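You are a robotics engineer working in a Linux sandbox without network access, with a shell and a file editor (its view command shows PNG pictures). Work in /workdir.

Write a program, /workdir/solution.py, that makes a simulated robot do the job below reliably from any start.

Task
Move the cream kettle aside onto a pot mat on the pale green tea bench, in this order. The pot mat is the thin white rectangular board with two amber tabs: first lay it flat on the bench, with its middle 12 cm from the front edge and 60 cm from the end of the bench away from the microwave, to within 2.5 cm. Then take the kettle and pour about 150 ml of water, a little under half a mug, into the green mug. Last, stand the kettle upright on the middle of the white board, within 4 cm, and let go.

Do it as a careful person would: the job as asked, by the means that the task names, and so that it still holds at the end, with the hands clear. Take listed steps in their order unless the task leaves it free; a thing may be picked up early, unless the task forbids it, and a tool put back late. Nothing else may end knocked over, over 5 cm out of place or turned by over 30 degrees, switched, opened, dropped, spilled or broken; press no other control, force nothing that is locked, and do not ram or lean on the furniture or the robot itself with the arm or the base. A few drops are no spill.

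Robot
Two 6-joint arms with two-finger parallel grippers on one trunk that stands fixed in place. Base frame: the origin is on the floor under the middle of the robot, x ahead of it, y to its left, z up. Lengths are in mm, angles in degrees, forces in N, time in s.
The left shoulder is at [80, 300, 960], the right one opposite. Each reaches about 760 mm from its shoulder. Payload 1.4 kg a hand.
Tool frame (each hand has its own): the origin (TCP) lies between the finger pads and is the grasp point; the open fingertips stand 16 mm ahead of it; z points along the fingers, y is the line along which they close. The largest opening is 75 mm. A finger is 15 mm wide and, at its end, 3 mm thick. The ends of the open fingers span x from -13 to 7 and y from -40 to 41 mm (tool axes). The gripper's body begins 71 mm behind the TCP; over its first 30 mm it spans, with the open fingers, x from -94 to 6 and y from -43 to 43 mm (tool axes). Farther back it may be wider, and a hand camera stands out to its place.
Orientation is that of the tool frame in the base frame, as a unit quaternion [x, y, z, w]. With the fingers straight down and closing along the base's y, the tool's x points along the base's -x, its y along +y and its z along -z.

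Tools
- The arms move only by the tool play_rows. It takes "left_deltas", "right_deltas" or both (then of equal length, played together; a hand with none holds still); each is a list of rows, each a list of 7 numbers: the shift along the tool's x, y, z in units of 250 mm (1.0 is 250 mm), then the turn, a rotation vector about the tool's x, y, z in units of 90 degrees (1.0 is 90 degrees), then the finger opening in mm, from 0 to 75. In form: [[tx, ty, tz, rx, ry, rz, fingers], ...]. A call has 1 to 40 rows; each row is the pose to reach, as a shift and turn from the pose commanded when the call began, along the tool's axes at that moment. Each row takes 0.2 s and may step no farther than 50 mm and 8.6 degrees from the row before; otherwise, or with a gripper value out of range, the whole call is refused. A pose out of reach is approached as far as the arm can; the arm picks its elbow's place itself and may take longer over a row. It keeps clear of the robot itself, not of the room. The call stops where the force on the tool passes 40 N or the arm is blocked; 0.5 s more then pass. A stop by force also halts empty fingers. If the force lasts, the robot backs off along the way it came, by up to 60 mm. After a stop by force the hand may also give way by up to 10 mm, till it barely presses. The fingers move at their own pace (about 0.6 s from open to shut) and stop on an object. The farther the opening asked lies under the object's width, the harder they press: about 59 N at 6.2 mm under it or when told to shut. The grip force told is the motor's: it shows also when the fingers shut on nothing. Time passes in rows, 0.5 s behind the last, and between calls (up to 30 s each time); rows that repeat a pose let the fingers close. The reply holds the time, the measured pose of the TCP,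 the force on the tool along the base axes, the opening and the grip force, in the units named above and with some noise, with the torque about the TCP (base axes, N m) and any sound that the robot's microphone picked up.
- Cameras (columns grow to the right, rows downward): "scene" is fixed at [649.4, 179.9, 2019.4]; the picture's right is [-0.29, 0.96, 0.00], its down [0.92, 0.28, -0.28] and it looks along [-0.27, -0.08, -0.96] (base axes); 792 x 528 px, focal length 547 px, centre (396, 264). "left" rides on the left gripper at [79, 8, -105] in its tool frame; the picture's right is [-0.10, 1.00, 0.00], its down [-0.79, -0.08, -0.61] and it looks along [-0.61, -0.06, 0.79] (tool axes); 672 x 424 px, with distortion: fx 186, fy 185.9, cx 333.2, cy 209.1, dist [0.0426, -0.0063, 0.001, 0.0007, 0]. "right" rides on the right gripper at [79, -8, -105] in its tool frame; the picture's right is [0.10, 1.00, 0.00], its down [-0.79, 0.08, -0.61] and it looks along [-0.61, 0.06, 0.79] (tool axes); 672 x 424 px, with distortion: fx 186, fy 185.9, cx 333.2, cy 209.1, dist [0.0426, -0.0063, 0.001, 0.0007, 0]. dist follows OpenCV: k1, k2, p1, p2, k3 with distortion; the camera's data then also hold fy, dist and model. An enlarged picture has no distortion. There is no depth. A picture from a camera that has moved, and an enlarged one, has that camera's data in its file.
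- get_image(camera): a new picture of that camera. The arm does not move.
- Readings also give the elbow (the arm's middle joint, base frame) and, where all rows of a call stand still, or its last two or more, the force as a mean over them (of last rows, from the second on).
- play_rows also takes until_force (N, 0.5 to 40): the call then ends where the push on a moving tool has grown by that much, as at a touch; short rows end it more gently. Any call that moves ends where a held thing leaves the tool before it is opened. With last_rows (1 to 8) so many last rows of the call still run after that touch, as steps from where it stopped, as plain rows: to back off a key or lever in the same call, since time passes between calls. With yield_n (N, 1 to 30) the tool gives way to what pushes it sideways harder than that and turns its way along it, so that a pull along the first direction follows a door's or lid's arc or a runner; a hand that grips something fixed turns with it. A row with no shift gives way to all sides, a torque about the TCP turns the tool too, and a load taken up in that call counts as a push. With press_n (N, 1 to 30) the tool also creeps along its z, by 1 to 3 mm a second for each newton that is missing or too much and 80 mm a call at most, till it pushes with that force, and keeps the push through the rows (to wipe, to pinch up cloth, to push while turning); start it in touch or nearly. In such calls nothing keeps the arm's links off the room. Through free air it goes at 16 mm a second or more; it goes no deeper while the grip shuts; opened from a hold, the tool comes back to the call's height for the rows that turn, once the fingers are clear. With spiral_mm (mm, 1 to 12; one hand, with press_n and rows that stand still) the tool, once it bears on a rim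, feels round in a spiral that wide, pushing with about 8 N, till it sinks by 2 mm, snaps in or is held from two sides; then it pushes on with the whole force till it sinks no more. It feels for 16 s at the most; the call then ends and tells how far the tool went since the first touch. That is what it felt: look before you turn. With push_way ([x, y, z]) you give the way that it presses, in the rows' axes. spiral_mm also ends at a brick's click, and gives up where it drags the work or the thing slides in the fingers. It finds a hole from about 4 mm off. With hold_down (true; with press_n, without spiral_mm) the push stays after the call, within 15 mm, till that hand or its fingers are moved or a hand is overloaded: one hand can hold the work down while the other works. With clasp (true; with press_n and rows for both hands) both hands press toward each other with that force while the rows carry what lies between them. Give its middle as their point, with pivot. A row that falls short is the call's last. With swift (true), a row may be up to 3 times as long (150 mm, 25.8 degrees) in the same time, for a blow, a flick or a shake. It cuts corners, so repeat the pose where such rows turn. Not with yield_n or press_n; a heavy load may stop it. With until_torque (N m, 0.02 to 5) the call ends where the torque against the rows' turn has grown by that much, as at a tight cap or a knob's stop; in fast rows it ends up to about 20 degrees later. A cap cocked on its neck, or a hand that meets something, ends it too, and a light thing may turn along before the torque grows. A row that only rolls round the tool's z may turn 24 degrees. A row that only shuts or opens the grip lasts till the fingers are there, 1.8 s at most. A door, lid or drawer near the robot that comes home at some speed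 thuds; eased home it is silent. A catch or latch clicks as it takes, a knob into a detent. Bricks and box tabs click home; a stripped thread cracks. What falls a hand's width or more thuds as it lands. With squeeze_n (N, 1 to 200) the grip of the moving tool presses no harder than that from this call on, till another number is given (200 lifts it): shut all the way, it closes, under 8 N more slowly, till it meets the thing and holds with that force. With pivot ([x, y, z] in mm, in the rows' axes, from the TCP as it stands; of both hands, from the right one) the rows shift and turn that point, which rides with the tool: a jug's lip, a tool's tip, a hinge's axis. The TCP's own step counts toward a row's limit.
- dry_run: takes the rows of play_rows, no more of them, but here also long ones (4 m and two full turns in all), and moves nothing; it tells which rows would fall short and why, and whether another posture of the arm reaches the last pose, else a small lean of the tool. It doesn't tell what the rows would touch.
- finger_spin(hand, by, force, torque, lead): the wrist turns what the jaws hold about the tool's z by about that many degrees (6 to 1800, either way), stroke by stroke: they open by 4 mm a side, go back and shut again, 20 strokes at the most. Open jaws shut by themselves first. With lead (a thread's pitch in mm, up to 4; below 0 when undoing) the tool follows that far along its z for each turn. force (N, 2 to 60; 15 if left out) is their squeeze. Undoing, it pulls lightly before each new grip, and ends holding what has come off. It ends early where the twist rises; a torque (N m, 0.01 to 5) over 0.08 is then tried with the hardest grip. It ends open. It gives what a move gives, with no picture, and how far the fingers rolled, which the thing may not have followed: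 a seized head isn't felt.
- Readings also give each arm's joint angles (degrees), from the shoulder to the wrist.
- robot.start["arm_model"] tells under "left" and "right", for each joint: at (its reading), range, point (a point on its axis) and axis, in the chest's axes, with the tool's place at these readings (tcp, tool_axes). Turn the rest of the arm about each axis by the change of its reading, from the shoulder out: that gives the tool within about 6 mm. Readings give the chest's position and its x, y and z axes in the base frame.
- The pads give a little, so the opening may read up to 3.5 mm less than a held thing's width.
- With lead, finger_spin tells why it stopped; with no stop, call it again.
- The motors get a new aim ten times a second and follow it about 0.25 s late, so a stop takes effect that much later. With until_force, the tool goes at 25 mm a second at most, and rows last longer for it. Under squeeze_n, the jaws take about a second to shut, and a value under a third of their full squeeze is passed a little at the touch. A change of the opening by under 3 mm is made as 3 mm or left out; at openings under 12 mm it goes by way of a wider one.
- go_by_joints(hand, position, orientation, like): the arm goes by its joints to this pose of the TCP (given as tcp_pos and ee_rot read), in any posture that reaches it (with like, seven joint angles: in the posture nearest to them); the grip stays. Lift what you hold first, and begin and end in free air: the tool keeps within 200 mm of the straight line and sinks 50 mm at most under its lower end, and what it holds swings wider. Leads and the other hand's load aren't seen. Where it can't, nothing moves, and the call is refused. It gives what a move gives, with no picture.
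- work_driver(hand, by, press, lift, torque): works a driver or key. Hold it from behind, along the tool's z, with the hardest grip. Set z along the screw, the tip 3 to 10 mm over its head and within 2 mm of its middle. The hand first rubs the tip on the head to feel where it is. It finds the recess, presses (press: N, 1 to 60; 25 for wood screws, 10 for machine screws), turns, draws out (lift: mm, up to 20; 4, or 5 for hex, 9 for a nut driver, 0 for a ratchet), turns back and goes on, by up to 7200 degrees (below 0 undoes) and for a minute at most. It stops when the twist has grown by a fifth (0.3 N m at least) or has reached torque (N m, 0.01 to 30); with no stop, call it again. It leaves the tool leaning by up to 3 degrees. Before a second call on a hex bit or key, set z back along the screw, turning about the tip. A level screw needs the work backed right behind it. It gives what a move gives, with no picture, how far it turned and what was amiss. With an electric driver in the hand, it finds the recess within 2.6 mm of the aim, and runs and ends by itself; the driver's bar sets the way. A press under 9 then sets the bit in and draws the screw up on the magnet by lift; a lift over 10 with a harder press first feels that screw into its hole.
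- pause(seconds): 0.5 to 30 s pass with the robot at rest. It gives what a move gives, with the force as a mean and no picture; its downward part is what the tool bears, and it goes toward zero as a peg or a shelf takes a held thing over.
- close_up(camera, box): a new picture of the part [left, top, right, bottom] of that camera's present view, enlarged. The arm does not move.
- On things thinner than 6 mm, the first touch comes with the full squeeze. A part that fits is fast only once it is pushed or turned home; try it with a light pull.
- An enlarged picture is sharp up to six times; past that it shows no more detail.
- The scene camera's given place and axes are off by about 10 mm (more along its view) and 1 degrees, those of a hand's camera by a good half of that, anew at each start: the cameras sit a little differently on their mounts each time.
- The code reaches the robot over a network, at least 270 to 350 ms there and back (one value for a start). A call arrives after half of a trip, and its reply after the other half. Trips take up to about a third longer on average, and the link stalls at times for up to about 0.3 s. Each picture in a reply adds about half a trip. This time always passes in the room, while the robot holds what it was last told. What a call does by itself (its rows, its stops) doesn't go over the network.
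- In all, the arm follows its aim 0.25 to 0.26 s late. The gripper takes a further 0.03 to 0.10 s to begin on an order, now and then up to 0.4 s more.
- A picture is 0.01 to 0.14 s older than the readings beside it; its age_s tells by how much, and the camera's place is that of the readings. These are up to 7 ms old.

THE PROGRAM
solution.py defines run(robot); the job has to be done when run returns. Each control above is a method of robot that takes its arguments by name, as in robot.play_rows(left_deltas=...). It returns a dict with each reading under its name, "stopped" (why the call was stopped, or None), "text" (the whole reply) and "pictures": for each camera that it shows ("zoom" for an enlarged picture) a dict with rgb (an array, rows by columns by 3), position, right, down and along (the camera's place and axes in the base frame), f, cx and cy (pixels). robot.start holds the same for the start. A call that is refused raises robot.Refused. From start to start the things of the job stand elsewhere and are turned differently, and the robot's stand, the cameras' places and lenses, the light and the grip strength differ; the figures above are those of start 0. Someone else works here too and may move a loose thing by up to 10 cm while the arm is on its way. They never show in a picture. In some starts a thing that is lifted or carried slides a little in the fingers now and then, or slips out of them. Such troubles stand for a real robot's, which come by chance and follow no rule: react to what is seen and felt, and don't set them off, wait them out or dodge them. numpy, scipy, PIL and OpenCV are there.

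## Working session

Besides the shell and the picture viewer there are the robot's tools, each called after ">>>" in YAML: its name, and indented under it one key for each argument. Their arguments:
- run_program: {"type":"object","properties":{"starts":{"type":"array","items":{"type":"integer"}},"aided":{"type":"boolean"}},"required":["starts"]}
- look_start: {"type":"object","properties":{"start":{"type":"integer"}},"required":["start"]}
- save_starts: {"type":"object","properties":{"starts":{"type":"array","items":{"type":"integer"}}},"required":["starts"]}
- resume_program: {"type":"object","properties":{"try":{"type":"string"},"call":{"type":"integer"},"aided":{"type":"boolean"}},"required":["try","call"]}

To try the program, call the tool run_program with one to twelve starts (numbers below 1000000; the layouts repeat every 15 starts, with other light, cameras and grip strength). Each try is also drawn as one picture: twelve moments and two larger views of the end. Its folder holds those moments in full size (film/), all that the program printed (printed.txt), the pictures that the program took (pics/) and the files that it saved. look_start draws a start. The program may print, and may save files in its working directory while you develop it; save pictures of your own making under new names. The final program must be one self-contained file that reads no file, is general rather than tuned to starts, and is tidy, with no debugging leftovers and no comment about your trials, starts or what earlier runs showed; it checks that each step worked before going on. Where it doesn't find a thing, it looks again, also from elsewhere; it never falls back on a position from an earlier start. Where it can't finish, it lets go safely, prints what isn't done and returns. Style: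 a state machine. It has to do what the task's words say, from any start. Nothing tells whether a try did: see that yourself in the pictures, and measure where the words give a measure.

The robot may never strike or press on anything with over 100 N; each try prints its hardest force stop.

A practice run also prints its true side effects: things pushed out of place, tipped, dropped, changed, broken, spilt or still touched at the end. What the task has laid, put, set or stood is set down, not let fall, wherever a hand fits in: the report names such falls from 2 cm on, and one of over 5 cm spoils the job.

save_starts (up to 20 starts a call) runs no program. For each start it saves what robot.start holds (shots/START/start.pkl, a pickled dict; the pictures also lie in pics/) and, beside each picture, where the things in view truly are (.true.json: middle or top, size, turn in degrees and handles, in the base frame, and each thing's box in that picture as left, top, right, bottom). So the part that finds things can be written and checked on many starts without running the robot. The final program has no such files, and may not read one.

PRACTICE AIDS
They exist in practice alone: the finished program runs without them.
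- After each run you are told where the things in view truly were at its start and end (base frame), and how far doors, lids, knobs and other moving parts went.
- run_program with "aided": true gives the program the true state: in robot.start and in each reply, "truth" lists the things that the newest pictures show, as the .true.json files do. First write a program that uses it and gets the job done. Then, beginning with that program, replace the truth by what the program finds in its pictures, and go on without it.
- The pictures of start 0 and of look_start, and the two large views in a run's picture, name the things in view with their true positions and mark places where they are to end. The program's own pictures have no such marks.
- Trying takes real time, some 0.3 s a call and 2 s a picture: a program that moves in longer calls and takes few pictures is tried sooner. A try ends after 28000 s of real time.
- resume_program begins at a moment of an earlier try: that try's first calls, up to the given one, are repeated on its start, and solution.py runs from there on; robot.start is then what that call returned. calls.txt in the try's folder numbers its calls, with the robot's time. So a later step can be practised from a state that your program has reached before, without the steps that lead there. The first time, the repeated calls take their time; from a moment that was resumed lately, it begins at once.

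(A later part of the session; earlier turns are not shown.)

```bash
cd /workdir; python3 -c "
import json,pickle
for i in range(20):
    t=json.load(open(f'shots/{i}/pics/000_scene.true.json'))['things']
    s=pickle.load(open(f'shots/{i}/start.pkl','rb'))
    c=s['pictures']['scene']
    print(i, 'cam',c['position'],c['f'], 'L',s['left_tcp_pos'],'R',s['right_tcp_pos'], s['chest position'])
    for o in t:
        if o['name'] in ('place mat blank','tea bench','kettle','mug','kettle base','kettle switch','toaster cancel button','microwave timer dial'):
            print('    ',o['name'],o.get('centre',o.get('top')),o.get('size',''),o.get('yaw',''),o.get('handles',''))
print(s.keys())
"
```

```text
0 cam [ 649.4  179.9 2019.4] 547.2 L [306.3, 300.5, 1032.6] R [241.4, -464.1, 1034.4] [-0.1, -0.1, 960.0]
     place mat blank [381.0, -196.0, 902.0] [200.0, 150.0, 4.0] -90.0 
     tea bench [608.0, 200.0, 900.0] [1460.0, 520.0] -90.0 
     kettle [688.0, 187.0, 1014.0] [219.0, 156.0, 196.0] -90.0 [[688.0, 93.0, 1029.0]]
     mug [435.0, 381.0, 947.0] [116.0, 78.0, 95.0] 84.0 [[440.0, 434.0, 955.0]]
     microwave timer dial [438.0, 517.0, 997.0]   [[438.0, 517.0, 997.0]]
     kettle switch [591.0, 163.0, 938.0]   [[587.0, 160.0, 942.0]]
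     kettle base [688.0, 218.0, 911.0] [179.0, 179.0, 23.0] -90.0 
     toaster cancel button [516.0, -70.0, 938.0]   [[514.0, -70.0, 938.0]]
1 cam [ 760.   135.  2076.3] 684.1 L [305.3, 300.1, 1033.2] R [236.9, -463.1, 1034.6] [-0.1, -0.1, 960.2]
     place mat blank [446.0, -35.0, 902.0] [200.0, 150.0, 4.0] -90.0 
     tea bench [608.0, 250.0, 900.0] [1460.0, 520.0] -90.0 
     kettle [688.0, 237.0, 1014.0] [219.0, 156.0, 196.0] -90.0 [[688.0, 143.0, 1029.0]]
     mug [474.0, 459.0, 947.0] [116.0, 78.0, 95.0] 50.0 [[508.0, 500.0, 955.0]]
     microwave timer dial [438.0, 566.0, 997.0]   [[438.0, 566.0, 997.0]]
     kettle switch [591.0, 213.0, 938.0]   [[587.0, 210.0, 942.0]]
     toaster cancel button [543.0, 10.0, 938.0]   [[541.0, 10.0, 938.0]]
     kettle base [688.0, 268.0, 911.0] [179.0, 179.0, 23.0] -90.0 
2 cam [ 539.8  972.7 1937.3] 725.3 L [306.0, 300.2, 1033.2] R [236.9, -463.4, 1034.8] [0.1, 0.1, 960.1]
     place mat blank [417.0, -126.0, 902.0] [200.0, 150.0, 4.0] -90.0 
     tea bench [608.0, 200.0, 900.0] [1460.0, 520.0] -90.0 
     kettle [688.0, 187.0, 1014.0] [219.0, 156.0, 196.0] -90.0 [[688.0, 93.0, 1029.0]]
     mug [421.0, 360.0, 947.0] [116.0, 78.0, 95.0] 23.0 [[471.0, 381.0, 955.0]]
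     microwave timer dial [438.0, 517.0, 997.0]   [[438.0, 517.0, 997.0]]
     kettle switch [591.0, 163.0, 938.0]   [[587.0, 160.0, 942.0]]
     kettle base [688.0, 218.0, 911.0] [179.0, 179.0, 23.0] -90.0 
3 cam [  79.5  111.6 2290.3] 725.3 L [303.3, 303.0, 1032.3] R [237.7, -461.0, 1034.1] [0.1, -0.0, 960.1]
     place mat blank [436.0, -195.0, 902.0] [200.0, 150.0, 4.0] -90.0 
     tea bench [608.0, 100.0, 900.0] [1460.0, 520.0] -90.0 
     kettle [688.0, 87.0, 1014.0] [219.0, 156.0, 196.0] -90.0 [[688.0, -7.0, 1029.0]]
     mug [488.0, 242.0, 947.0] [116.0, 78.0, 95.0] -6.0 [[541.0, 236.0, 955.0]]
     microwave timer dial [438.0, 417.0, 997.0]   [[438.0, 417.0, 997.0]]
     kettle switch [591.0, 63.0, 938.0]   [[587.0, 60.0, 942.0]]
     kettle base [688.0, 118.0, 911.0] [179.0, 179.0, 23.0] -90.0 
4 cam [ 482.9 -215.8 2008.7] 553.2 L [306.4, 298.2, 1032.7] R [237.5, -462.7, 1034.6] [-0.1, 0.1, 959.9]
     place mat blank [389.0, -240.0, 902.0] [200.0, 150.0, 4.0] -90.0 
     tea bench [608.0, 100.0, 900.0] [1460.0, 520.0] -90.0 
     kettle [688.0, 87.0, 1014.0] [219.0, 156.0, 196.0] -90.0 [[688.0, -7.0, 1029.0]]
     mug [418.0, 216.0, 947.0] [116.0, 78.0, 95.0] 9.0 [[471.0, 224.0, 955.0]]
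     microwave timer dial [438.0, 417.0, 997.0]   [[438.0, 417.0, 997.0]]
     kettle switch [591.0, 63.0, 938.0]   [[587.0, 60.0, 942.0]]
     toaster cancel button [543.0, -196.0, 938.0]   [[541.0, -196.0, 938.0]]
5 cam [ 536.2   88.9 2050.8] 481.7 L [305.2, 302.5, 1033.1] R [236.2, -463.9, 1034.7] [-0.2, 0.0, 959.9]
     place mat blank [455.0, -251.0, 902.0] [200.0, 150.0, 4.0] -90.0 
     tea bench [608.0, 150.0, 900.0] [1460.0, 520.0] -90.0 
     kettle [688.0, 137.0, 1014.0] [219.0, 156.0, 196.0] -90.0 [[688.0, 43.0, 1029.0]]
     mug [456.0, 331.0, 947.0] [116.0, 78.0, 95.0] 135.0 [[418.0, 368.0, 955.0]]
     microwave timer dial [438.0, 467.0, 997.0]   [[438.0, 467.0, 997.0]]
     kettle switch [591.0, 113.0, 938.0]   [[587.0, 110.0, 942.0]]
     kettle base [688.0, 168.0, 911.0] [179.0, 179.0, 23.0] -90.0 
6 cam [ 350.5  -19.7 2003.6] 502.5 L [306.0, 302.6, 1033.6] R [238.0, -461.9, 1034.3] [-0.1, -0.0, 960.0]
     place mat blank [424.0, -221.0, 902.0] [200.0, 150.0, 4.0] -90.0 
     tea bench [608.0, 100.0, 900.0] [1460.0, 520.0] -90.0 
     kettle [688.0, 87.0, 1014.0] [219.0, 156.0, 196.0] -90.0 [[688.0, -7.0, 1029.0]]
     mug [481.0, 261.0, 947.0] [116.0, 78.0, 95.0] 175.0 [[428.0, 265.0, 955.0]]
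     microwave timer dial [438.0, 417.0, 997.0]   [[438.0, 417.0, 997.0]]
     kettle switch [591.0, 63.0, 938.0]   [[587.0, 60.0, 942.0]]
     toaster cancel button [518.0, -170.0, 938.0]   [[516.0, -170.0, 938.0]]
7 cam [ 524.1 -200.7 2016. ] 614.8 L [305.4, 302.0, 1032.6] R [236.7, -462.7, 1034.4] [0.1, -0.0, 959.8]
     place mat blank [386.0, -129.0, 902.0] [200.0, 150.0, 4.0] -90.0 
     tea bench [608.0, 200.0, 900.0] [1460.0, 520.0] -90.0 
     kettle [688.0, 187.0, 1014.0] [219.0, 156.0, 196.0] -90.0 [[688.0, 93.0, 1029.0]]
     mug [410.0, 287.0, 947.0] [116.0, 78.0, 95.0] -102.0 [[399.0, 234.0, 955.0]]
     microwave timer dial [438.0, 517.0, 997.0]   [[438.0, 517.0, 997.0]]
     kettle switch [591.0, 163.0, 938.0]   [[587.0, 160.0, 942.0]]
     kettle base [688.0, 218.0, 911.0] [179.0, 179.0, 23.0] -90.0 
     toaster cancel button [543.0, -40.0, 938.0]   [[541.0, -40.0, 938.0]]
8 cam [ 212.1 -127.  1977.1] 665.6 L [306.1, 299.6, 1033.2] R [237.3, -462.9, 1034.7] [0.0, 0.1, 960.0]
     place mat blank [509.0, -142.0, 902.0] [200.0, 150.0, 4.0] -90.0 
     tea bench [608.0, 150.0, 900.0] [1460.0, 520.0] -90.0 
     kettle [688.0, 137.0, 1014.0] [219.0, 156.0, 196.0] -90.0 [[688.0, 43.0, 1029.0]]
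     mug [478.0, 182.0, 947.0] [116.0, 78.0, 95.0] -109.0 [[461.0, 131.0, 955.0]]
     microwave timer dial [438.0, 467.0, 997.0]   [[438.0, 467.0, 997.0]]
     kettle switch [591.0, 113.0, 938.0]   [[587.0, 110.0, 942.0]]
     kettle base [688.0, 168.0, 911.0] [179.0, 179.0, 23.0] -90.0 
9 cam [ 471.    30.4 2035.5] 527.5 L [306.7, 300.2, 1032.7] R [237.3, -461.4, 1034.2] [-0.0, 0.0, 960.1]
     place mat blank [388.0, -215.0, 902.0] [200.0, 150.0, 4.0] -90.0 
     tea bench [608.0, 100.0, 900.0] [1460.0, 520.0] -90.0 
     kettle [688.0, 87.0, 1014.0] [219.0, 156.0, 196.0] -90.0 [[688.0, -7.0, 1029.0]]
     mug [401.0, 304.0, 947.0] [116.0, 78.0, 95.0] 119.0 [[375.0, 351.0, 955.0]]
     microwave timer dial [438.0, 417.0, 997.0]   [[438.0, 417.0, 997.0]]
     kettle switch [591.0, 63.0, 938.0]   [[587.0, 60.0, 942.0]]
10 cam [ 611.3  -75.2 2057.5] 634.0 L [306.0, 299.9, 1033.1] R [236.3, -463.3, 1034.6] [-0.1, -0.1, 959.7]
     place mat blank [500.0, -113.0, 902.0] [200.0, 150.0, 4.0] -90.0 
     tea bench [608.0, 200.0, 900.0] [1460.0, 520.0] -90.0 
     kettle [688.0, 187.0, 1014.0] [219.0, 156.0, 196.0] -90.0 [[688.0, 93.0, 1029.0]]
     mug [472.0, 335.0, 947.0] [116.0, 78.0, 95.0] 75.0 [[486.0, 387.0, 955.0]]
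     microwave timer dial [438.0, 517.0, 997.0]   [[438.0, 517.0, 997.0]]
     kettle switch [591.0, 163.0, 938.0]   [[587.0, 160.0, 942.0]]
     kettle base [688.0, 218.0, 911.0] [179.0, 179.0, 23.0] -90.0 
11 cam [ 565.4   48.5 1995.7] 471.5 L [305.9, 300.5, 1032.1] R [238.3, -461.6, 1034.4] [0.0, 0.0, 960.2]
     place mat blank [419.0, -180.0, 902.0] [200.0, 150.0, 4.0] -90.0 
     tea bench [608.0, 100.0, 900.0] [1460.0, 520.0] -90.0 
     kettle [688.0, 87.0, 1014.0] [219.0, 156.0, 196.0] -90.0 [[688.0, -7.0, 1029.0]]
     mug [445.0, 179.0, 947.0] [116.0, 78.0, 95.0] 7.0 [[498.0, 186.0, 955.0]]
     microwave timer dial [438.0, 417.0, 997.0]   [[438.0, 417.0, 997.0]]
     kettle switch [591.0, 63.0, 938.0]   [[587.0, 60.0, 942.0]]
12 cam [ 187.4 -302.4 1929.6] 674.2 L [306.5, 300.0, 1033.2] R [239.6, -465.3, 1034.4] [-0.2, -0.3, 959.9]
     place mat blank [383.0, -130.0, 902.0] [200.0, 150.0, 4.0] -90.0 
     tea bench [608.0, 100.0, 900.0] [1460.0, 520.0] -90.0 
     kettle [688.0, 87.0, 1014.0] [219.0, 156.0, 196.0] -90.0 [[688.0, -7.0, 1029.0]]
     mug [425.0, 200.0, 947.0] [116.0, 78.0, 95.0] 108.0 [[408.0, 251.0, 955.0]]
     microwave timer dial [438.0, 417.0, 997.0]   [[438.0, 417.0, 997.0]]
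     kettle switch [591.0, 63.0, 938.0]   [[587.0, 60.0, 942.0]]
13 cam [1.5440e+02 1.0000e-01 1.9594e+03] 662.4 L [305.4, 302.5, 1033.0] R [236.5, -462.2, 1034.7] [-0.0, 0.0, 959.9]
     place mat blank [472.0, -237.0, 902.0] [200.0, 150.0, 4.0] -90.0 
     tea bench [608.0, 100.0, 900.0] [1460.0, 520.0] -90.0 
     kettle [688.0, 87.0, 1014.0] [219.0, 156.0, 196.0] -90.0 [[688.0, -7.0, 1029.0]]
     mug [447.0, 234.0, 947.0] [116.0, 78.0, 95.0] 135.0 [[409.0, 271.0, 955.0]]
     kettle switch [591.0, 63.0, 938.0]   [[587.0, 60.0, 942.0]]
     kettle base [688.0, 118.0, 911.0] [179.0, 179.0, 23.0] -90.0 
14 cam [ 588.5 -310.5 1991.6] 554.5 L [305.8, 300.5, 1033.1] R [236.9, -462.3, 1034.2] [-0.0, 0.0, 960.0]
     place mat blank [395.0, -211.0, 902.0] [200.0, 150.0, 4.0] -90.0 
     tea bench [608.0, 150.0, 900.0] [1460.0, 520.0] -90.0 
     kettle [688.0, 137.0, 1014.0] [219.0, 156.0, 196.0] -90.0 [[688.0, 43.0, 1029.0]]
     mug [494.0, 305.0, 947.0] [116.0, 78.0, 95.0] -66.0 [[516.0, 256.0, 955.0]]
     microwave timer dial [438.0, 467.0, 997.0]   [[438.0, 467.0, 997.0]]
     kettle switch [591.0, 113.0, 938.0]   [[587.0, 110.0, 942.0]]
     kettle base [688.0, 168.0, 911.0] [179.0, 179.0, 23.0] -90.0 
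15 cam [ 460.8   61.1 2058.6] 498.9 L [306.1, 300.5, 1032.9] R [239.9, -465.9, 1034.9] [-0.1, 0.0, 959.8]
     place mat blank [381.0, -196.0, 902.0] [200.0, 150.0, 4.0] -90.0 
     tea bench [608.0, 200.0, 900.0] [1460.0, 520.0] -90.0 
     kettle [688.0, 187.0, 1014.0] [219.0, 156.0, 196.0] -90.0 [[688.0, 93.0, 1029.0]]
     mug [435.0, 381.0, 947.0] [116.0, 78.0, 95.0] 84.0 [[440.0, 434.0, 955.0]]
     microwave timer dial [438.0, 517.0, 997.0]   [[438.0, 517.0, 997.0]]
     kettle switch [591.0, 163.0, 938.0]   [[587.0, 160.0, 942.0]]
     kettle base [688.0, 218.0, 911.0] [179.0, 179.0, 23.0] -90.0 
     toaster cancel button [516.0, -70.0, 938.0]   [[514.0, -70.0, 938.0]]
16 cam [ 512.8  160.7 2109.9] 419.4 L [305.5, 299.8, 1033.1] R [238.2, -461.3, 1034.4] [-0.1, -0.2, 960.0]
     place mat blank [446.0, -35.0, 902.0] [200.0, 150.0, 4.0] -90.0 
     tea bench [608.0, 250.0, 900.0] [1460.0, 520.0] -90.0 
     kettle [688.0, 237.0, 1014.0] [219.0, 156.0, 196.0] -90.0 [[688.0, 143.0, 1029.0]]
     mug [474.0, 459.0, 947.0] [116.0, 78.0, 95.0] 50.0 [[508.0, 500.0, 955.0]]
     microwave timer dial [438.0, 566.0, 997.0]   [[438.0, 566.0, 997.0]]
     kettle switch [591.0, 213.0, 938.0]   [[587.0, 210.0, 942.0]]
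     toaster cancel button [543.0, 10.0, 938.0]   [[541.0, 10.0, 938.0]]
     kettle base [688.0, 268.0, 911.0] [179.0, 179.0, 23.0] -90.0 
17 cam [ 572.3  286.1 2001.3] 592.8 L [306.1, 300.5, 1032.9] R [237.1, -463.5, 1034.7] [0.1, 0.1, 960.0]
     place mat blank [417.0, -126.0, 902.0] [200.0, 150.0, 4.0] -90.0 
     tea bench [608.0, 200.0, 900.0] [1460.0, 520.0] -90.0 
     kettle [688.0, 187.0, 1014.0] [219.0, 156.0, 196.0] -90.0 [[688.0, 93.0, 1029.0]]
     mug [421.0, 360.0, 947.0] [116.0, 78.0, 95.0] 23.0 [[471.0, 381.0, 955.0]]
     microwave timer dial [438.0, 517.0, 997.0]   [[438.0, 517.0, 997.0]]
     kettle switch [591.0, 163.0, 938.0]   [[587.0, 160.0, 942.0]]
     kettle base [688.0, 218.0, 911.0] [179.0, 179.0, 23.0] -90.0 
18 cam [ 283.7  176.2 1961.2] 562.3 L [303.3, 300.5, 1032.2] R [236.5, -462.4, 1034.6] [-0.0, 0.0, 960.1]
     place mat blank [436.0, -195.0, 902.0] [200.0, 150.0, 4.0] -90.0 
     tea bench [608.0, 100.0, 900.0] [1460.0, 520.0] -90.0 
     kettle [688.0, 87.0, 1014.0] [219.0, 156.0, 196.0] -90.0 [[688.0, -7.0, 1029.0]]
     mug [488.0, 242.0, 947.0] [116.0, 78.0, 95.0] -6.0 [[541.0, 236.0, 955.0]]
     microwave timer dial [438.0, 417.0, 997.0]   [[438.0, 417.0, 997.0]]
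     kettle switch [591.0, 63.0, 938.0]   [[587.0, 60.0, 942.0]]
     kettle base [688.0, 118.0, 911.0] [179.0, 179.0, 23.0] -90.0 
19 cam [ 148.6  124.4 1941.6] 534.3 L [306.1, 299.9, 1032.4] R [236.7, -463.3, 1034.8] [0.0, 0.2, 960.2]
     place mat blank [389.0, -240.0, 902.0] [200.0, 150.0, 4.0] -90.0 
     tea bench [608.0, 100.0, 900.0] [1460.0, 520.0] -90.0 
     kettle [688.0, 87.0, 1014.0] [219.0, 156.0, 196.0] -90.0 [[688.0, -7.0, 1029.0]]
     mug [418.0, 216.0, 947.0] [116.0, 78.0, 95.0] 9.0 [[471.0, 224.0, 955.0]]
     microwave timer dial [438.0, 417.0, 997.0]   [[438.0, 417.0, 997.0]]
     kettle switch [591.0, 63.0, 938.0]   [[587.0, 60.0, 942.0]]
     toaster cancel button [543.0, -196.0, 938.0]   [[541.0, -196.0, 938.0]]
dict_keys(['stopped', 'text', 'time_s', 'left_tcp_pos', 'left_ee_rot', 'left_force', 'left_moment', 'left_finger_gap', 'left_grip_force', 'left_joint angles', 'left_elbow', 'right_tcp_pos', 'right_ee_rot', 'right_force', 'right_moment', 'right_finger_gap', 'right_grip_force', 'right_joint angles', 'right_elbow', 'chest position', 'chest axes', 'pictures', 'arm_model'])
```

```bash
cd /workdir; cat > solution.py <<'EOF'
import numpy as np, os, time
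def proj(c,p):
    d=np.array(p)-c['position']
    z=d@c['along']
    return c['cx']+c['f']*(d@c['right'])/z, c['cy']+c['f']*(d@c['down'])/z, z
def run(robot):
    s=robot.start
    print(os.getcwd(), os.listdir('.'), [a for a in dir(robot) if not a.startswith('_')])
    tr=s['truth']
    print(tr)
    things={o['name']:o for o in (tr if isinstance(tr,list) else tr['things'])}
    c=s['pictures']['scene']
    for n,half in (('kettle',150),('mug',80),('place mat blank',150)):
        u,v,z=proj(c,things[n]['centre'])
        h=half*c['f']/z
        r=robot.close_up(camera='scene',box=[int(max(0,u-h)),int(max(0,v-h)),int(min(792,u+h)),int(min(528,v+h))])
        print(r['text']); print({k:(x.shape if k=='rgb' else x) for k,x in r['pictures']['zoom'].items()})
EOF
```

```text
(no output)
```

>>> run_program:
  starts: [13]
  aided: true

```text
start 13: the program ran to its end; ended at 2 s after 3 calls; force stops 0; side effects: none; picture: runs/002_start13/film.png
truly, at the start (base frame, mm): place mat blank middle [472.0, -237.0, 902.0], turned -90.0 degrees; tea bench top [608.0, 100.0, 900.0], turned -90.0 degrees; kettle middle [688.0, 87.0, 1014.0], turned -90.0 degrees; mug middle [447.0, 234.0, 947.0], turned 135.0 degrees; microwave power dial middle [438.0, 417.0, 1094.0], turned to 180.0 degrees (shut 0.0, open 180.0); teaspoon middle [417.0, -520.0, 907.0], turned -90.0 degrees; kitchen scale tare button middle [489.0, -555.0, 919.0], slid to -0.0 (shut 0.0, open 2.0); tea bench first drawer middle [511.0, 430.0, 797.0], slid to 0.0 (shut 0.0, open 320.0); kitchen scale middle [575.0, -500.0, 909.0], turned -90.0 degrees; microwave door middle [466.0, 646.0, 1041.0], turned to 0.0 degrees (shut 0.0, open 100.0); kettle switch middle [591.0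, 63.0, 938.0], turned to 0.0 degrees (shut 0.0, open 14.0); tea bench second drawer middle [511.0, -230.0, 797.0], slid to 0.0 (shut 0.0, open 320.0); toaster browning dial middle [587.0, -230.0, 938.0], turned to 100.0 degrees (shut 0.0, open 250.0); kettle lid middle [689.0, 115.0, 1115.0], turned to -0.0 degrees (shut 0.0, open 82.0); kettle base middle [688.0, 118.0, 911.0], turned -90.0 degrees
truly, at the end (base frame, mm): place mat blank middle [472.0, -237.0, 902.0], turned -90.0 degrees; tea bench top [608.0, 100.0, 900.0], turned -90.0 degrees; kettle middle [688.0, 87.0, 1014.0], turned -90.0 degrees; mug middle [447.0, 234.0, 947.0], turned 135.0 degrees; microwave power dial middle [438.0, 417.0, 1094.0], turned to 180.0 degrees (shut 0.0, open 180.0); teaspoon middle [417.0, -520.0, 907.0], turned -90.0 degrees; kitchen scale tare button middle [489.0, -555.0, 919.0], slid to -0.0 (shut 0.0, open 2.0); tea bench first drawer middle [511.0, 430.0, 797.0], slid to 0.0 (shut 0.0, open 320.0); kitchen scale middle [575.0, -500.0, 909.0], turned -90.0 degrees; microwave door middle [466.0, 646.0, 1041.0], turned to 0.0 degrees (shut 0.0, open 100.0); kettle switch middle [591.0, 63.0, 938.0], turned to 0.0 degrees (shut 0.0, open 14.0); tea bench second drawer middle [511.0, -230.0, 797.0], slid to 0.0 (shut 0.0, open 320.0); toaster browning dial middle [587.0, -230.0, 938.0], turned to 100.0 degrees (shut 0.0, open 250.0); kettle lid middle [689.0, 115.0, 1115.0], turned to -0.0 degrees (shut 0.0, open 82.0); kettle base middle [688.0, 118.0, 911.0], turned -90.0 degrees
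truly, parts that move: microwave power dial turns from 0 (shut) to 180 (open) degrees: 180 at the start, 180 to 180 on the way, 180 at the end; kitchen scale tare button slides from 0 (shut) to 2 (open) mm: -0 at the start, -0 to -0 on the way, -0 at the end; tea bench first drawer slides from 0 (shut) to 320 (open) mm: 0 at the start, 0 to 0 on the way, 0 at the end; microwave door turns from 0 (shut) to 100 (open) degrees: 0 at the start, 0 to 0 on the way, 0 at the end; kettle switch turns from 0 (shut) to 14 (open) degrees: 0 at the start, 0 to 0 on the way, 0 at the end; tea bench second drawer slides from 0 (shut) to 320 (open) mm: 0 at the start, 0 to 0 on the way, 0 at the end; toaster browning dial turns from 0 (shut) to 250 (open) degrees: 100 at the start, 100 to 100 on the way, 100 at the end; kettle lid turns from 0 (shut) to 82 (open) degrees: -0 at the start, -0 to -0 on the way, -0 at the end
0, 'shut_open': [0.0, 2.0]}, {'name': 'tea bench first drawer', 'centre': [511.0, 430.0, 797.0], 'handles': [[316.0, 430.0, 815.0]], 'moves': 'slides', 'axis': [-1.0, 0.0, 0.0], 'now': 0.0, 'shut_open': [0.0, 320.0]}, {'name': 'kitchen scale', 'centre': [575.0, -500.0, 909.0], 'size': [170.0, 220.0, 18.0], 'yaw': -90.0, 'tilt': 0, 'foot_top_z': [900.0, 918.0]}, {'name': 'microwave door', 'centre': [466.0, 646.0, 1041.0], 'handles': [[414.0, 501.0, 1041.0]], 'moves': 'turns', 'axis': [0.0, 0.0, -1.0], 'pivot': [452.0, 818.0, 1035.0], 'now': 0.0, 'shut_open': [0.0, 100.0]}, {'name': 'kettle switch', 'centre': [591.0, 63.0, 938.0], 'handles': [[587.0, 60.0, 942.0]], 'moves': 'turns', 'axis': [0.5, -0.87, 0.0], 'pivot': [625.0, 82.0, 938.0], 'now': 0.0, 'shut_open': [0.0, 14.0]}, {'name': 'tea bench second drawer', 'centre': [511.0, -230.0, 797.0], 'handles': [[316.0, -230.0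, 815.0]], 'moves': 'slides', 'axis': [-1.0, 0.0, 0.0], 'now': 0.0, 'shut_open': [0.0, 320.0]}, {'name': 'toaster browning dial', 'centre': [587.0, -230.0, 938.0], 'handles': [[586.0, -230.0, 938.0]], 'moves': 'turns', 'axis': [1.0, 0.0, 0.0], 'pivot': [592.0, -230.0, 938.0], 'now': 100.0, 'shut_open': [0.0, 250.0]}, {'name': 'kettle lid', 'centre': [689.0, 115.0, 1115.0], 'handles': [[688.0, 131.0, 1138.0]], 'moves': 'turns', 'axis': [1.0, 0.0, 0.0], 'pivot': [688.0, 56.0, 1115.0], 'now': -0.0, 'shut_open': [0.0, 82.0]}, {'name': 'kettle base', 'centre': [688.0, 118.0, 911.0], 'size': [179.0, 179.0, 23.0], 'yaw': -90.0, 'tilt': 0, 'foot_top_z': [900.0, 923.0]}]
2.79 times; it has an f, cx and cy of its own
{'position': array([1.5440e+02, 1.0000e-01, 1.9594e+03]), 'right': array([-0.278 , -0.9606,  0.    ]), 'down': array([-0.9176,  0.2655, -0.2959]), 'along': array([ 0.2843, -0.0822, -0.9552]), 'f': 1850.4, 'cx': 806.7, 'cy': 595.0, 'age_s': 0.026, 'rgb': (528, 792, 3)}
5.13 times; it has an f, cx and cy of its own
{'position': array([1.5440e+02, 1.0000e-01, 1.9594e+03]), 'right': array([-0.278 , -0.9606,  0.    ]), 'down': array([-0.9176,  0.2655, -0.2959]), 'along': array([ 0.2843, -0.0822, -0.9552]), 'f': 3395.5, 'cx': 1408.4, 'cy': -41.0, 'age_s': 0.039, 'rgb': (528, 792, 3)}
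2.97 times; it has an f, cx and cy of its own
{'position': array([1.5440e+02, 1.0000e-01, 1.9594e+03]), 'right': array([-0.278 , -0.9606,  0.    ]), 'down': array([-0.9176,  0.2655, -0.2959]), 'along': array([ 0.2843, -0.0822, -0.9552]), 'f': 1964.8, 'cx': 152.8, 'cy': 338.2, 'age_s': 0.031, 'rgb': (528, 792, 3)}
```

```bash
cd /workdir; find runs | head -50; head -c 600 runs/002_start13/printed.txt; cat runs/002_start13/calls.txt
```

```text
runs
runs/002_start13
runs/002_start13/film
runs/002_start13/film/01_0s.png
runs/002_start13/film/03_0s.png
runs/002_start13/film/07_2s.png
runs/002_start13/film/06_2s.png
runs/002_start13/film/09_2s.png
runs/002_start13/film/02_0s.png
runs/002_start13/film/00_0s.png
runs/002_start13/film/04_0s.png
runs/002_start13/film/05_0s.png
runs/002_start13/film/10_2s.png
runs/002_start13/film/11_2s.png
runs/002_start13/film/08_2s.png
runs/002_start13/calls.txt
runs/002_start13/solution.py
runs/002_start13/printed.txt
runs/002_start13/pics
runs/002_start13/pics/000_scene.png
runs/002_start13/pics/003_zoom.json
runs/002_start13/pics/000_left.json
runs/002_start13/pics/000_left.png
runs/002_start13/pics/002_zoom.json
runs/002_start13/pics/000_scene.json
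runs/002_start13/pics/000_right.png
runs/002_start13/pics/001_zoom.png
runs/002_start13/pics/001_zoom.json
runs/002_start13/pics/003_zoom.png
runs/002_start13/pics/002_zoom.png
runs/002_start13/pics/000_right.json
runs/002_start13/film.png
/workdir/runs/002_start13 ['.link', 'solution.py', 'printed.txt', 'pics'] ['Refused', 'start']
[{'name': 'place mat blank', 'centre': [472.0, -237.0, 902.0], 'size': [200.0, 150.0, 4.0], 'yaw': -90.0, 'tilt': 0, 'foot_top_z': [900.0, 904.0]}, {'name': 'tea bench', 'top': [608.0, 100.0, 900.0], 'size': [1460.0, 520.0], 'yaw': -90.0}, {'name': 'kettle', 'centre': [688.0, 87.0, 1014.0], 'size': [219.0, 156.0, 196.0], 'yaw': -90.0, 'tilt': 0, 'foot_top_z': [916.0, 1112.0], 'handles': [[688.0, -7.0, 1029.0]]}, {'name': 'mug', 'centre': [447.0, 234.0, 947.0], 'size': [116.0, 78.0, 95.0], 'yaw': 135.1 0.2 s close_up
2 0.8 s close_up
3 1.4 s close_up
```

View /workdir/runs/002_start13/pics/001_zoom.png

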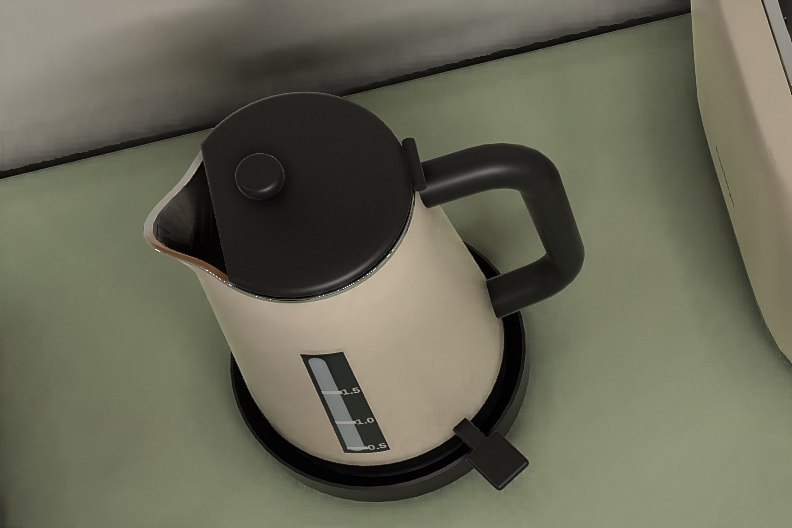

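View /workdir/runs/002_start13/pics/002_zoom.png

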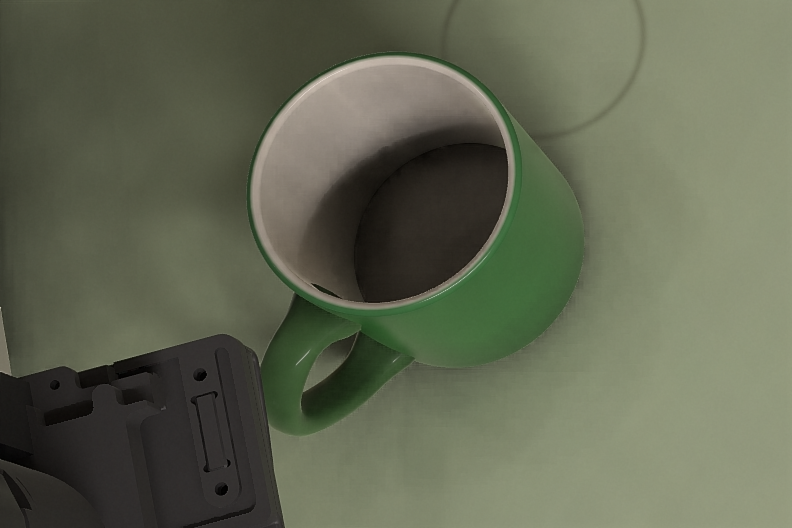

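View /workdir/runs/002_start13/film.png

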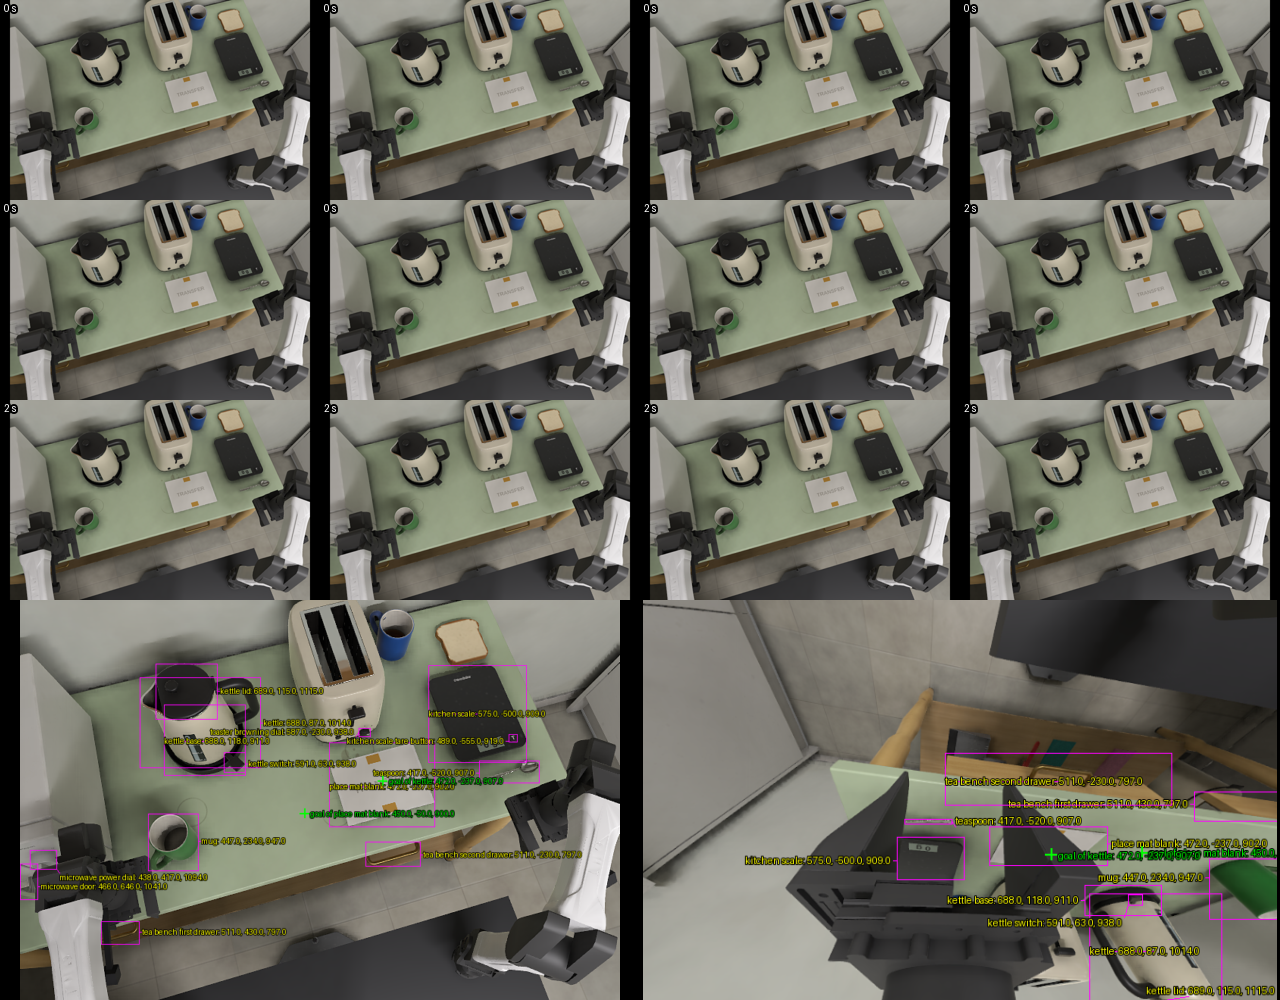

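```bash
cd /workdir; cat > lib.py <<'EOF'
import numpy as np, cv2
from scipy.spatial.transform import Rotation as Rot, Slerp
from scipy.optimize import least_squares
def unit(v):
    v=np.asarray(v,float); return v/np.linalg.norm(v)
def rot(axis,deg): return Rot.from_rotvec(unit(axis)*np.radians(deg)).as_matrix()
X,Y,Z=np.eye(3)
def toolR(az,pitch,roll=0):
    """tool z at azimuth az, pitched down by pitch; tool x up (camera on top)"""
    R0=np.array([[0,0,1],[0,-1,0],[1,0,0.]])  # columns x=up,y=-Y,z=+X
    return rot(Z,az)@rot(Y,pitch)@R0@rot(Z,roll)
class Kin:
    def __init__(s,start,side):
        m=start['arm_model'][side]; idx=[0,1,3,4,5,6]
        c=np.array(start['chest position'])
        s.at=np.array(m['at'])[idx]; s.rng=np.array(m['range'])[idx]
        s.pt=np.array(m['point'])[idx]+c; s.ax=np.array([unit(m['axis'][i]) for i in idx])
        s.tcp=np.array(m['tcp'])+c; s.R=np.array(m['tool_axes']).T
    def fk(s,q,pts=False):
        R=np.eye(3); t=np.zeros(3); P=[]
        for i in range(6):
            P.append(R@s.pt[i]+t)
            Ri=rot(s.ax[i],q[i]-s.at[i]); t=R@(s.pt[i]-Ri@s.pt[i])+t; R=R@Ri
        if pts: return R@s.tcp+t,R@s.R,np.array(P)
        return R@s.tcp+t,R@s.R
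    def ik(s,p,R,q0=None):
        def f(q):
            a,B=s.fk(q); return np.r_[a-p,200*Rot.from_matrix(B@R.T).as_rotvec()]
        q0=s.at if q0 is None else q0
        r=least_squares(f,np.clip(q0,s.rng[:,0]+.1,s.rng[:,1]-.1),bounds=(s.rng[:,0],s.rng[:,1]),max_nfev=60)
        return r.x,np.linalg.norm(r.fun)
EOF
python3 -c "
from lib import *
import pickle
np.set_printoptions(precision=0,suppress=True)
s=pickle.load(open('shots/0/start.pkl','rb'))
print(Rot.from_quat(s['left_ee_rot']).as_matrix().T*1000, s['arm_model']['left']['tool_axes'])
print(toolR(0,90))
k=Kin(s,'left')
for y in (-7,143):
  for pitch in (0,15,30,45):
    for az in (-30,-15,0,15):
        q,e=k.ik(np.array([688,y,1040]),toolR(az,pitch),np.array([20,40,90,0,90,0]))
        print(y,pitch,az,q,round(e,1),k.fk(q,True)[2][2:5].ravel())
"
```

```text
[[-1000.     8.    -2.]
 [    8.  1000.     8.]
 [    2.     8. -1000.]] [[-1.0, 0.0091, -0.0023], [0.0091, 0.9999, 0.0081], [0.0024, 0.0081, -1.0]]
[[ 1.  0.  0.]
 [ 0. -1.  0.]
 [ 0.  0. -1.]]
-7 0 -30 [ 11.  73.  14.  36.  49. 118.] 202.7 [ 327.  246. 1039.  562.  198. 1114.  644.  182. 1107.]
-7 0 -15 [  42.   73.   14.   40.  137. -118.] 187.8 [ 263.  119. 1037.  444.  -42. 1111.  505.  -97. 1099.]
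-7 0 0 [  43.   74.   14.   45.  148. -118.] 156.2 [ 261.  114. 1032.  439.  -51. 1101.  498. -106. 1080.]
-7 0 15 [  43.   75.   14.   49.  156. -118.] 128.0 [ 261.  112. 1026.  439.  -55. 1089.  497. -109. 1061.]
-7 15 -30 [ 12.  70.  14.  46.  55. 118.] 192.6 [ 322.  245. 1051.  554.  196. 1137.  634.  179. 1121.]
-7 15 -15 [  41.   70.   14.   48.  131. -118.] 175.5 [ 263.  124. 1049.  442.  -32. 1133.  503.  -86. 1113.]
-7 15 0 [  42.   72.   14.   51.  139. -118.] 140.2 [ 261.  119. 1043.  440.  -40. 1123.  499.  -93. 1096.]
-7 15 15 [  42.   73.   14.   53.  146. -118.] 109.7 [ 262.  118. 1037.  441.  -44. 1111.  499.  -96. 1080.]
-7 30 -30 [ 13.  68.  14.  54.  61. 118.] 187.4 [ 318.  242. 1061.  545.  191. 1156.  624.  173. 1132.]
-7 30 -15 [  40.   68.   14.   55.  123. -118.] 168.8 [ 263.  130. 1059.  442.  -21. 1153.  503.  -72. 1126.]
-7 30 0 [  41.   69.   14.   57.  130. -118.] 131.3 [ 263.  126. 1054.  442.  -27. 1144.  501.  -78. 1112.]
-7 30 15 [  41.   70.   14.   58.  136. -118.] 100.2 [ 264.  125. 1049.  444.  -29. 1134.  502.  -79. 1100.]
-7 45 -30 [ 14.  66.  14.  60.  68. 118.] 188.1 [ 313.  238. 1068.  537.  184. 1172.  613.  166. 1141.]
-7 45 -15 [  39.   66.   14.   61.  115. -118.] 168.9 [ 264.  136. 1067.  444.   -8. 1169.  504.  -57. 1137.]
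-7 45 0 [  39.   67.   14.   62.  121. -118.] 131.0 [ 264.  135. 1063.  445.  -11. 1162.  504.  -59. 1127.]
-7 45 15 [  39.   68.   14.   63.  126. -118.] 101.1 [ 266.  134. 1060.  448.  -12. 1155.  507.  -59. 1119.]
143 0 -30 [ -4.  72.  14.  52.  31. 118.] 168.9 [ 330.  321. 1041.  570.  340. 1119.  648.  346. 1090.]
143 0 -15 [  30.   46.   65.   10.  129. -118.] 210.4 [ 241.  197. 1145.  459.   73. 1114.  532.   32. 1110.]
143 0 0 [  32.   72.   14.   52.  148. -118.] 174.1 [ 289.  155. 1042.  491.   26. 1121.  558.  -17. 1093.]
143 0 15 [  33.   74.   14.   54.  156. -118.] 134.6 [ 290.  153. 1034.  494.   22. 1105.  559.  -19. 1072.]
143 15 -30 [ -4.  69.  14.  60.  40. 118.] 153.5 [ 326.  316. 1054.  561.  331. 1144.  637.  336. 1109.]
143 15 -15 [  30.   51.   48.   35.  128. -118.] 200.9 [ 254.  187. 1127.  470.   60. 1150.  540.   19. 1128.]
143 15 0 [  32.   69.   14.   59.  139. -118.] 159.0 [ 287.  160. 1055.  487.   37. 1146.  553.   -3. 1112.]
143 15 15 [  32.   71.   14.   61.  146. -118.] 116.6 [ 289.  159. 1048.  492.   34. 1132.  555.   -5. 1094.]
143 30 -30 [ -2.  66.  14.  66.  49. 118.] 143.3 [ 322.  311. 1066.  553.  320. 1167.  626.  323. 1127.]
143 30 -15 [  30.   65.   14.   64.  124. -118.] 193.9 [ 284.  170. 1072.  482.   56. 1179.  548.   18. 1143.]
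143 30 0 [  30.   66.   14.   66.  131. -118.] 149.1 [ 286.  167. 1066.  485.   51. 1168.  548.   13. 1128.]
143 30 15 [  30.   68.   14.   67.  136. -118.] 105.1 [ 288.  167. 1061.  489.   50. 1157.  552.   13. 1115.]
143 45 -30 [ -1.  64.  14.  72.  58. 118.] 140.1 [ 318.  304. 1075.  545.  308. 1185.  616.  309. 1141.]
143 45 -15 [  29.   63.   14.   71.  117. -118.] 191.8 [ 283.  175. 1079.  480.   66. 1193.  543.   30. 1152.]
143 45 0 [  29.   64.   14.   72.  122. -118.] 146.0 [ 285.  175. 1075.  483.   65. 1186.  546.   30. 1142.]
143 45 15 [  29.   65.   14.   72.  126. -118.] 102.2 [ 288.  176. 1072.  488.   67. 1179.  550.   33. 1133.]
```

```bash
cd /workdir; python3 - <<'EOF'
import re
s=open('lib.py').read()
s=s.replace("R0=np.array([[0,0,1],[0,-1,0],[1,0,0.]])  # columns x=up,y=-Y,z=+X","R0=np.array([[0,0,1],[0,1,0],[-1,0,0.]])  # columns x=down,y=+Y,z=+X").replace("tool x up (camera on top)","tool x down")
open('lib.py','w').write(s)
EOF
python3 -c "
from lib import *
import pickle
np.set_printoptions(precision=0,suppress=True)
s=pickle.load(open('shots/0/start.pkl','rb'))
print(toolR(0,90))
k=Kin(s,'left')
for y in (-7,143):
  for pitch in (0,15,30,45):
    for az in (-30,-15,0,15):
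        q,e=k.ik(np.array([688,y,1040]),toolR(az,pitch),np.array([20,40,90,0,90,0]))
        print(y,pitch,az,q,round(e,1),k.fk(q,True)[2][2:5].ravel())
"
```

```text
[[-1.  0.  0.]
 [ 0.  1.  0.]
 [-0.  0. -1.]]
-7 0 -30 [ 25.  47.  69. -27.  85.   0.] 0.0 [ 254.  210. 1140.  477.  107. 1084.  544.   76. 1123.]
-7 0 -15 [ 29.  48.  68. -26. 104.   0.] 0.0 [ 248.  194. 1137.  463.   72. 1084.  527.   36. 1123.]
-7 0 0 [ 34.  53.  59. -22. 124.  -0.] 0.0 [ 252.  172. 1119.  460.   34. 1084.  522.   -7. 1123.]
-7 0 15 [ 37.  64.  37. -12. 142.  -0.] 0.0 [ 266.  145. 1074.  468.   -6. 1084.  527.  -50. 1123.]
-7 15 -30 [25. 52. 47.  6. 85. -1.] 0.0 [ 266.  204. 1123.  494.   98. 1145.  568.   63. 1164.]
-7 15 -15 [ 29.  53.  45.   8. 104.   4.] 0.0 [ 262.  188. 1118.  481.   66. 1145.  553.   27. 1164.]
-7 15 0 [ 33.  63.  25.  20. 121.   9.] 0.0 [ 275.  162. 1079.  479.   31. 1148.  549.  -13. 1163.]
-7 15 15 [ 35.  70.  14.  24. 137.  14.] 17.5 [ 279.  145. 1050.  472.    8. 1137.  539.  -40. 1152.]
-7 30 -30 [25. 65. 14. 37. 86. -2.] 21.4 [ 295.  189. 1071.  502.   92. 1177.  577.   56. 1181.]
-7 30 -15 [ 28.  65.  14.  37. 101.   6.] 23.2 [ 289.  177. 1071.  490.   68. 1176.  564.   29. 1180.]
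-7 30 0 [ 31.  66.  14.  37. 115.  14.] 32.2 [ 283.  165. 1068.  480.   47. 1171.  552.    3. 1174.]
-7 30 15 [ 33.  67.  14.  38. 128.  22.] 47.7 [ 279.  156. 1065.  473.   29. 1165.  543.  -17. 1165.]
-7 45 -30 [26. 64. 14. 45. 87. -3.] 60.1 [ 292.  189. 1076.  496.   92. 1187.  572.   56. 1182.]
-7 45 -15 [28. 64. 14. 45. 98.  7.] 61.4 [ 288.  181. 1076.  489.   76. 1187.  563.   38. 1181.]
-7 45 0 [ 29.  64.  14.  46. 109.  18.] 67.8 [ 284.  173. 1075.  482.   62. 1185.  555.   21. 1177.]
-7 45 15 [ 31.  64.  14.  47. 119.  28.] 79.2 [ 281.  167. 1074.  476.   50. 1182.  548.    7. 1172.]
143 0 -30 [  9.  37.  87. -34.  69.   0.] 0.0 [ 237.  273. 1171.  471.  237. 1084.  544.  226. 1123.]
143 0 -15 [ 14.  35.  90. -35.  89.   0.] 0.0 [ 227.  259. 1176.  455.  204. 1084.  527.  186. 1123.]
143 0 0 [ 19.  37.  88. -34. 109.   0.] 0.0 [ 228.  243. 1172.  452.  167. 1084.  522.  143. 1123.]
143 0 15 [ 23.  41.  80. -31. 128.  -0.] 0.0 [ 238.  224. 1159.  459.  129. 1084.  527.  100. 1123.]
143 15 -30 [ 9. 38. 71. -3. 70. -6.] 0.0 [ 241.  270. 1168.  489.  229. 1146.  569.  216. 1164.]
143 15 -15 [14. 36. 74. -5. 89. -0.] 0.0 [ 231.  258. 1173.  474.  199. 1145.  554.  179. 1164.]
143 15 0 [ 18.  38.  71.  -3. 107.   5.] 0.0 [ 232.  243. 1169.  471.  165. 1146.  549.  140. 1164.]
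143 15 15 [ 22.  43.  62.   4. 126.  11.] 0.0 [ 245.  225. 1154.  479.  131. 1149.  555.  100. 1163.]
143 30 -30 [ 10.  52.  34.  36.  73. -10.] 0.0 [ 284.  259. 1123.  520.  215. 1200.  603.  200. 1195.]
143 30 -15 [14. 48. 41. 31. 89. -1.] 0.0 [ 271.  248. 1136.  508.  190. 1198.  589.  170. 1195.]
143 30 0 [ 17.  51.  36.  34. 105.   9.] 0.0 [ 275.  233. 1126.  505.  162. 1200.  585.  137. 1195.]
143 30 15 [ 20.  62.  14.  48. 120.  19.] 4.8 [ 298.  212. 1082.  508.  135. 1199.  586.  106. 1191.]
143 45 -30 [ 12.  61.  14.  55.  77. -12.] 33.4 [ 305.  249. 1089.  520.  205. 1213.  601.  188. 1197.]
143 45 -15 [14. 61. 14. 54. 89. -1.] 30.2 [ 302.  240. 1090.  516.  187. 1214.  596.  168. 1199.]
143 45 0 [ 16.  61.  14.  54. 101.  10.] 32.7 [ 300.  230. 1089.  511.  169. 1213.  590.  147. 1198.]
143 45 15 [ 18.  61.  14.  56. 112.  22.] 40.5 [ 298.  222. 1088.  508.  153. 1210.  586.  127. 1193.]
```

```bash
cd /workdir; cat >> lib.py <<'EOF'

np.set_printoptions(precision=1,suppress=True,linewidth=200)
def proj(c,p):
    d=np.array(p)-c['position']; z=d@c['along']
    return c['cx']+c['f']*(d@c['right'])/z, c['cy']+c['f']*(d@c['down'])/z, z
class Arm:
    def __init__(s,robot,side,state=None):
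        s.robot=robot; s.side=side; s.last=robot.start; s.sync(); s.grip=75
    def meas(s,r=None):
        r=r or s.last
        return np.array(r[s.side+'_tcp_pos']),Rot.from_quat(r[s.side+'_ee_rot']).as_matrix()
    def sync(s): s.p,s.R=s.meas()
    def show(s,tag=''):
        r=s.last; p,R=s.meas(); k=s.side
        print(f"[{tag}] t={r['time_s']} p={p} dp={p-s.p} dR={np.degrees(Rot.from_matrix(R@s.R.T).as_rotvec())} F={r[k+'_force']} M={r[k+'_moment']} gap={r[k+'_finger_gap']} gf={r[k+'_grip_force']} q={r[k+'_joint angles']} stop={r['stopped']}", 'SND '+r['text'] if 'sound' in r['text'] or 'hear' in r['text'] else '')
    def play(s,poses,**kw):
        for i in range(0,len(poses),40):
            ch=poses[i:i+40]
            rows=[list(map(float,np.r_[s.R.T@(p-s.p)/250,np.degrees(Rot.from_matrix(s.R.T@R).as_rotvec())/90,g])) for p,R,g in ch]
            s.last=s.robot.play_rows(**{s.side+'_deltas':rows},**kw)
            s.p,s.R,s.grip=ch[-1]
            if s.last['stopped']: s.sync(); break
        return s.last
    def path(s,ways,step=25,turn=5,hold=0,grip=None):
        g=s.grip if grip is None else grip
        out=[];p0,R0=s.p,s.R
        for p,R in ways:
            p=p0 if p is None else np.array(p,float); R=R0 if R is None else R
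            rv=Rot.from_matrix(R@R0.T).as_rotvec()
            n=max(1,int(np.ceil(max(np.linalg.norm(p-p0)/step,np.degrees(np.linalg.norm(rv))/turn))))
            for i in range(1,n+1): out.append((p0+(p-p0)*i/n,Rot.from_rotvec(rv*i/n).as_matrix()@R0,g))
            p0,R0=p,R
        return out+[out[-1]]*hold
    def go(s,ways,step=25,turn=5,hold=0,grip=None,**kw):
        return s.play(s.path(ways,step,turn,hold,grip),**kw)
    def joints(s,p,R):
        s.last=s.robot.go_by_joints(hand=s.side,position=list(map(float,p)),orientation=list(map(float,Rot.from_matrix(R).as_quat())))
        s.p,s.R=np.array(p,float),R
def things(r):
    return {o['name']:o for o in r.get('truth',[])}
def zoom(robot,cam,p,half,name='scene'):
    u,v,z=proj(cam,p); h=half*cam['f']/z; H,W=cam['rgb'].shape[:2]
    return robot.close_up(camera=name,box=[int(max(0,u-1.5*h)),int(max(0,v-h)),int(min(W,u+1.5*h)),int(min(H,v+h))])
EOF
cat > solution.py <<'EOF'
import sys; sys.path.insert(0,'/workdir')
from lib import *
def run(robot):
    s=robot.start; T=things(s); cam=s['pictures']['scene']
    L=Arm(robot,'left')
    h=np.array(T['kettle']['handles'][0])+[0,0,10]
    R=toolR(-8,12)
    L.go([((306,280,1150),None),((420,120,1150),toolR(-20,30)),(h-110*R[:,2]+[0,0,10],R)],grip=65,hold=2); L.show('pre')
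    print(L.last['text'], L.last['pictures'].keys())
    for i in range(2):
        p,Rm=L.meas(); L.go([(L.p+(h-110*R[:,2]-p),R@Rm.T@L.R)],hold=2); L.show('corr')
    robot.get_image(camera='left')
    zoom(robot,cam,h,150)
    L.go([(L.p+70*R[:,2],None)],step=10,hold=2); L.show('near')
    robot.get_image(camera='left')
    zoom(robot,cam,h,150)
    L.go([(L.p+45*R[:,2],None)],step=10,hold=2); L.show('in')
    robot.get_image(camera='left')
    zoom(robot,cam,h,150)
    L.go([(None,None)],grip=0,hold=5); L.show('shut')
    r=zoom(robot,cam,h,150); print(things(r)['kettle'])
    for k in range(4):
        L.go([(L.p+[0,0,20],None)],step=5,hold=3); L.show('lift')
        r=robot.get_image(camera='scene'); print(things(r)['kettle'])
    robot.get_image(camera='left')
    zoom(robot,cam,h,200)
EOF
```

```text
(no output)
```

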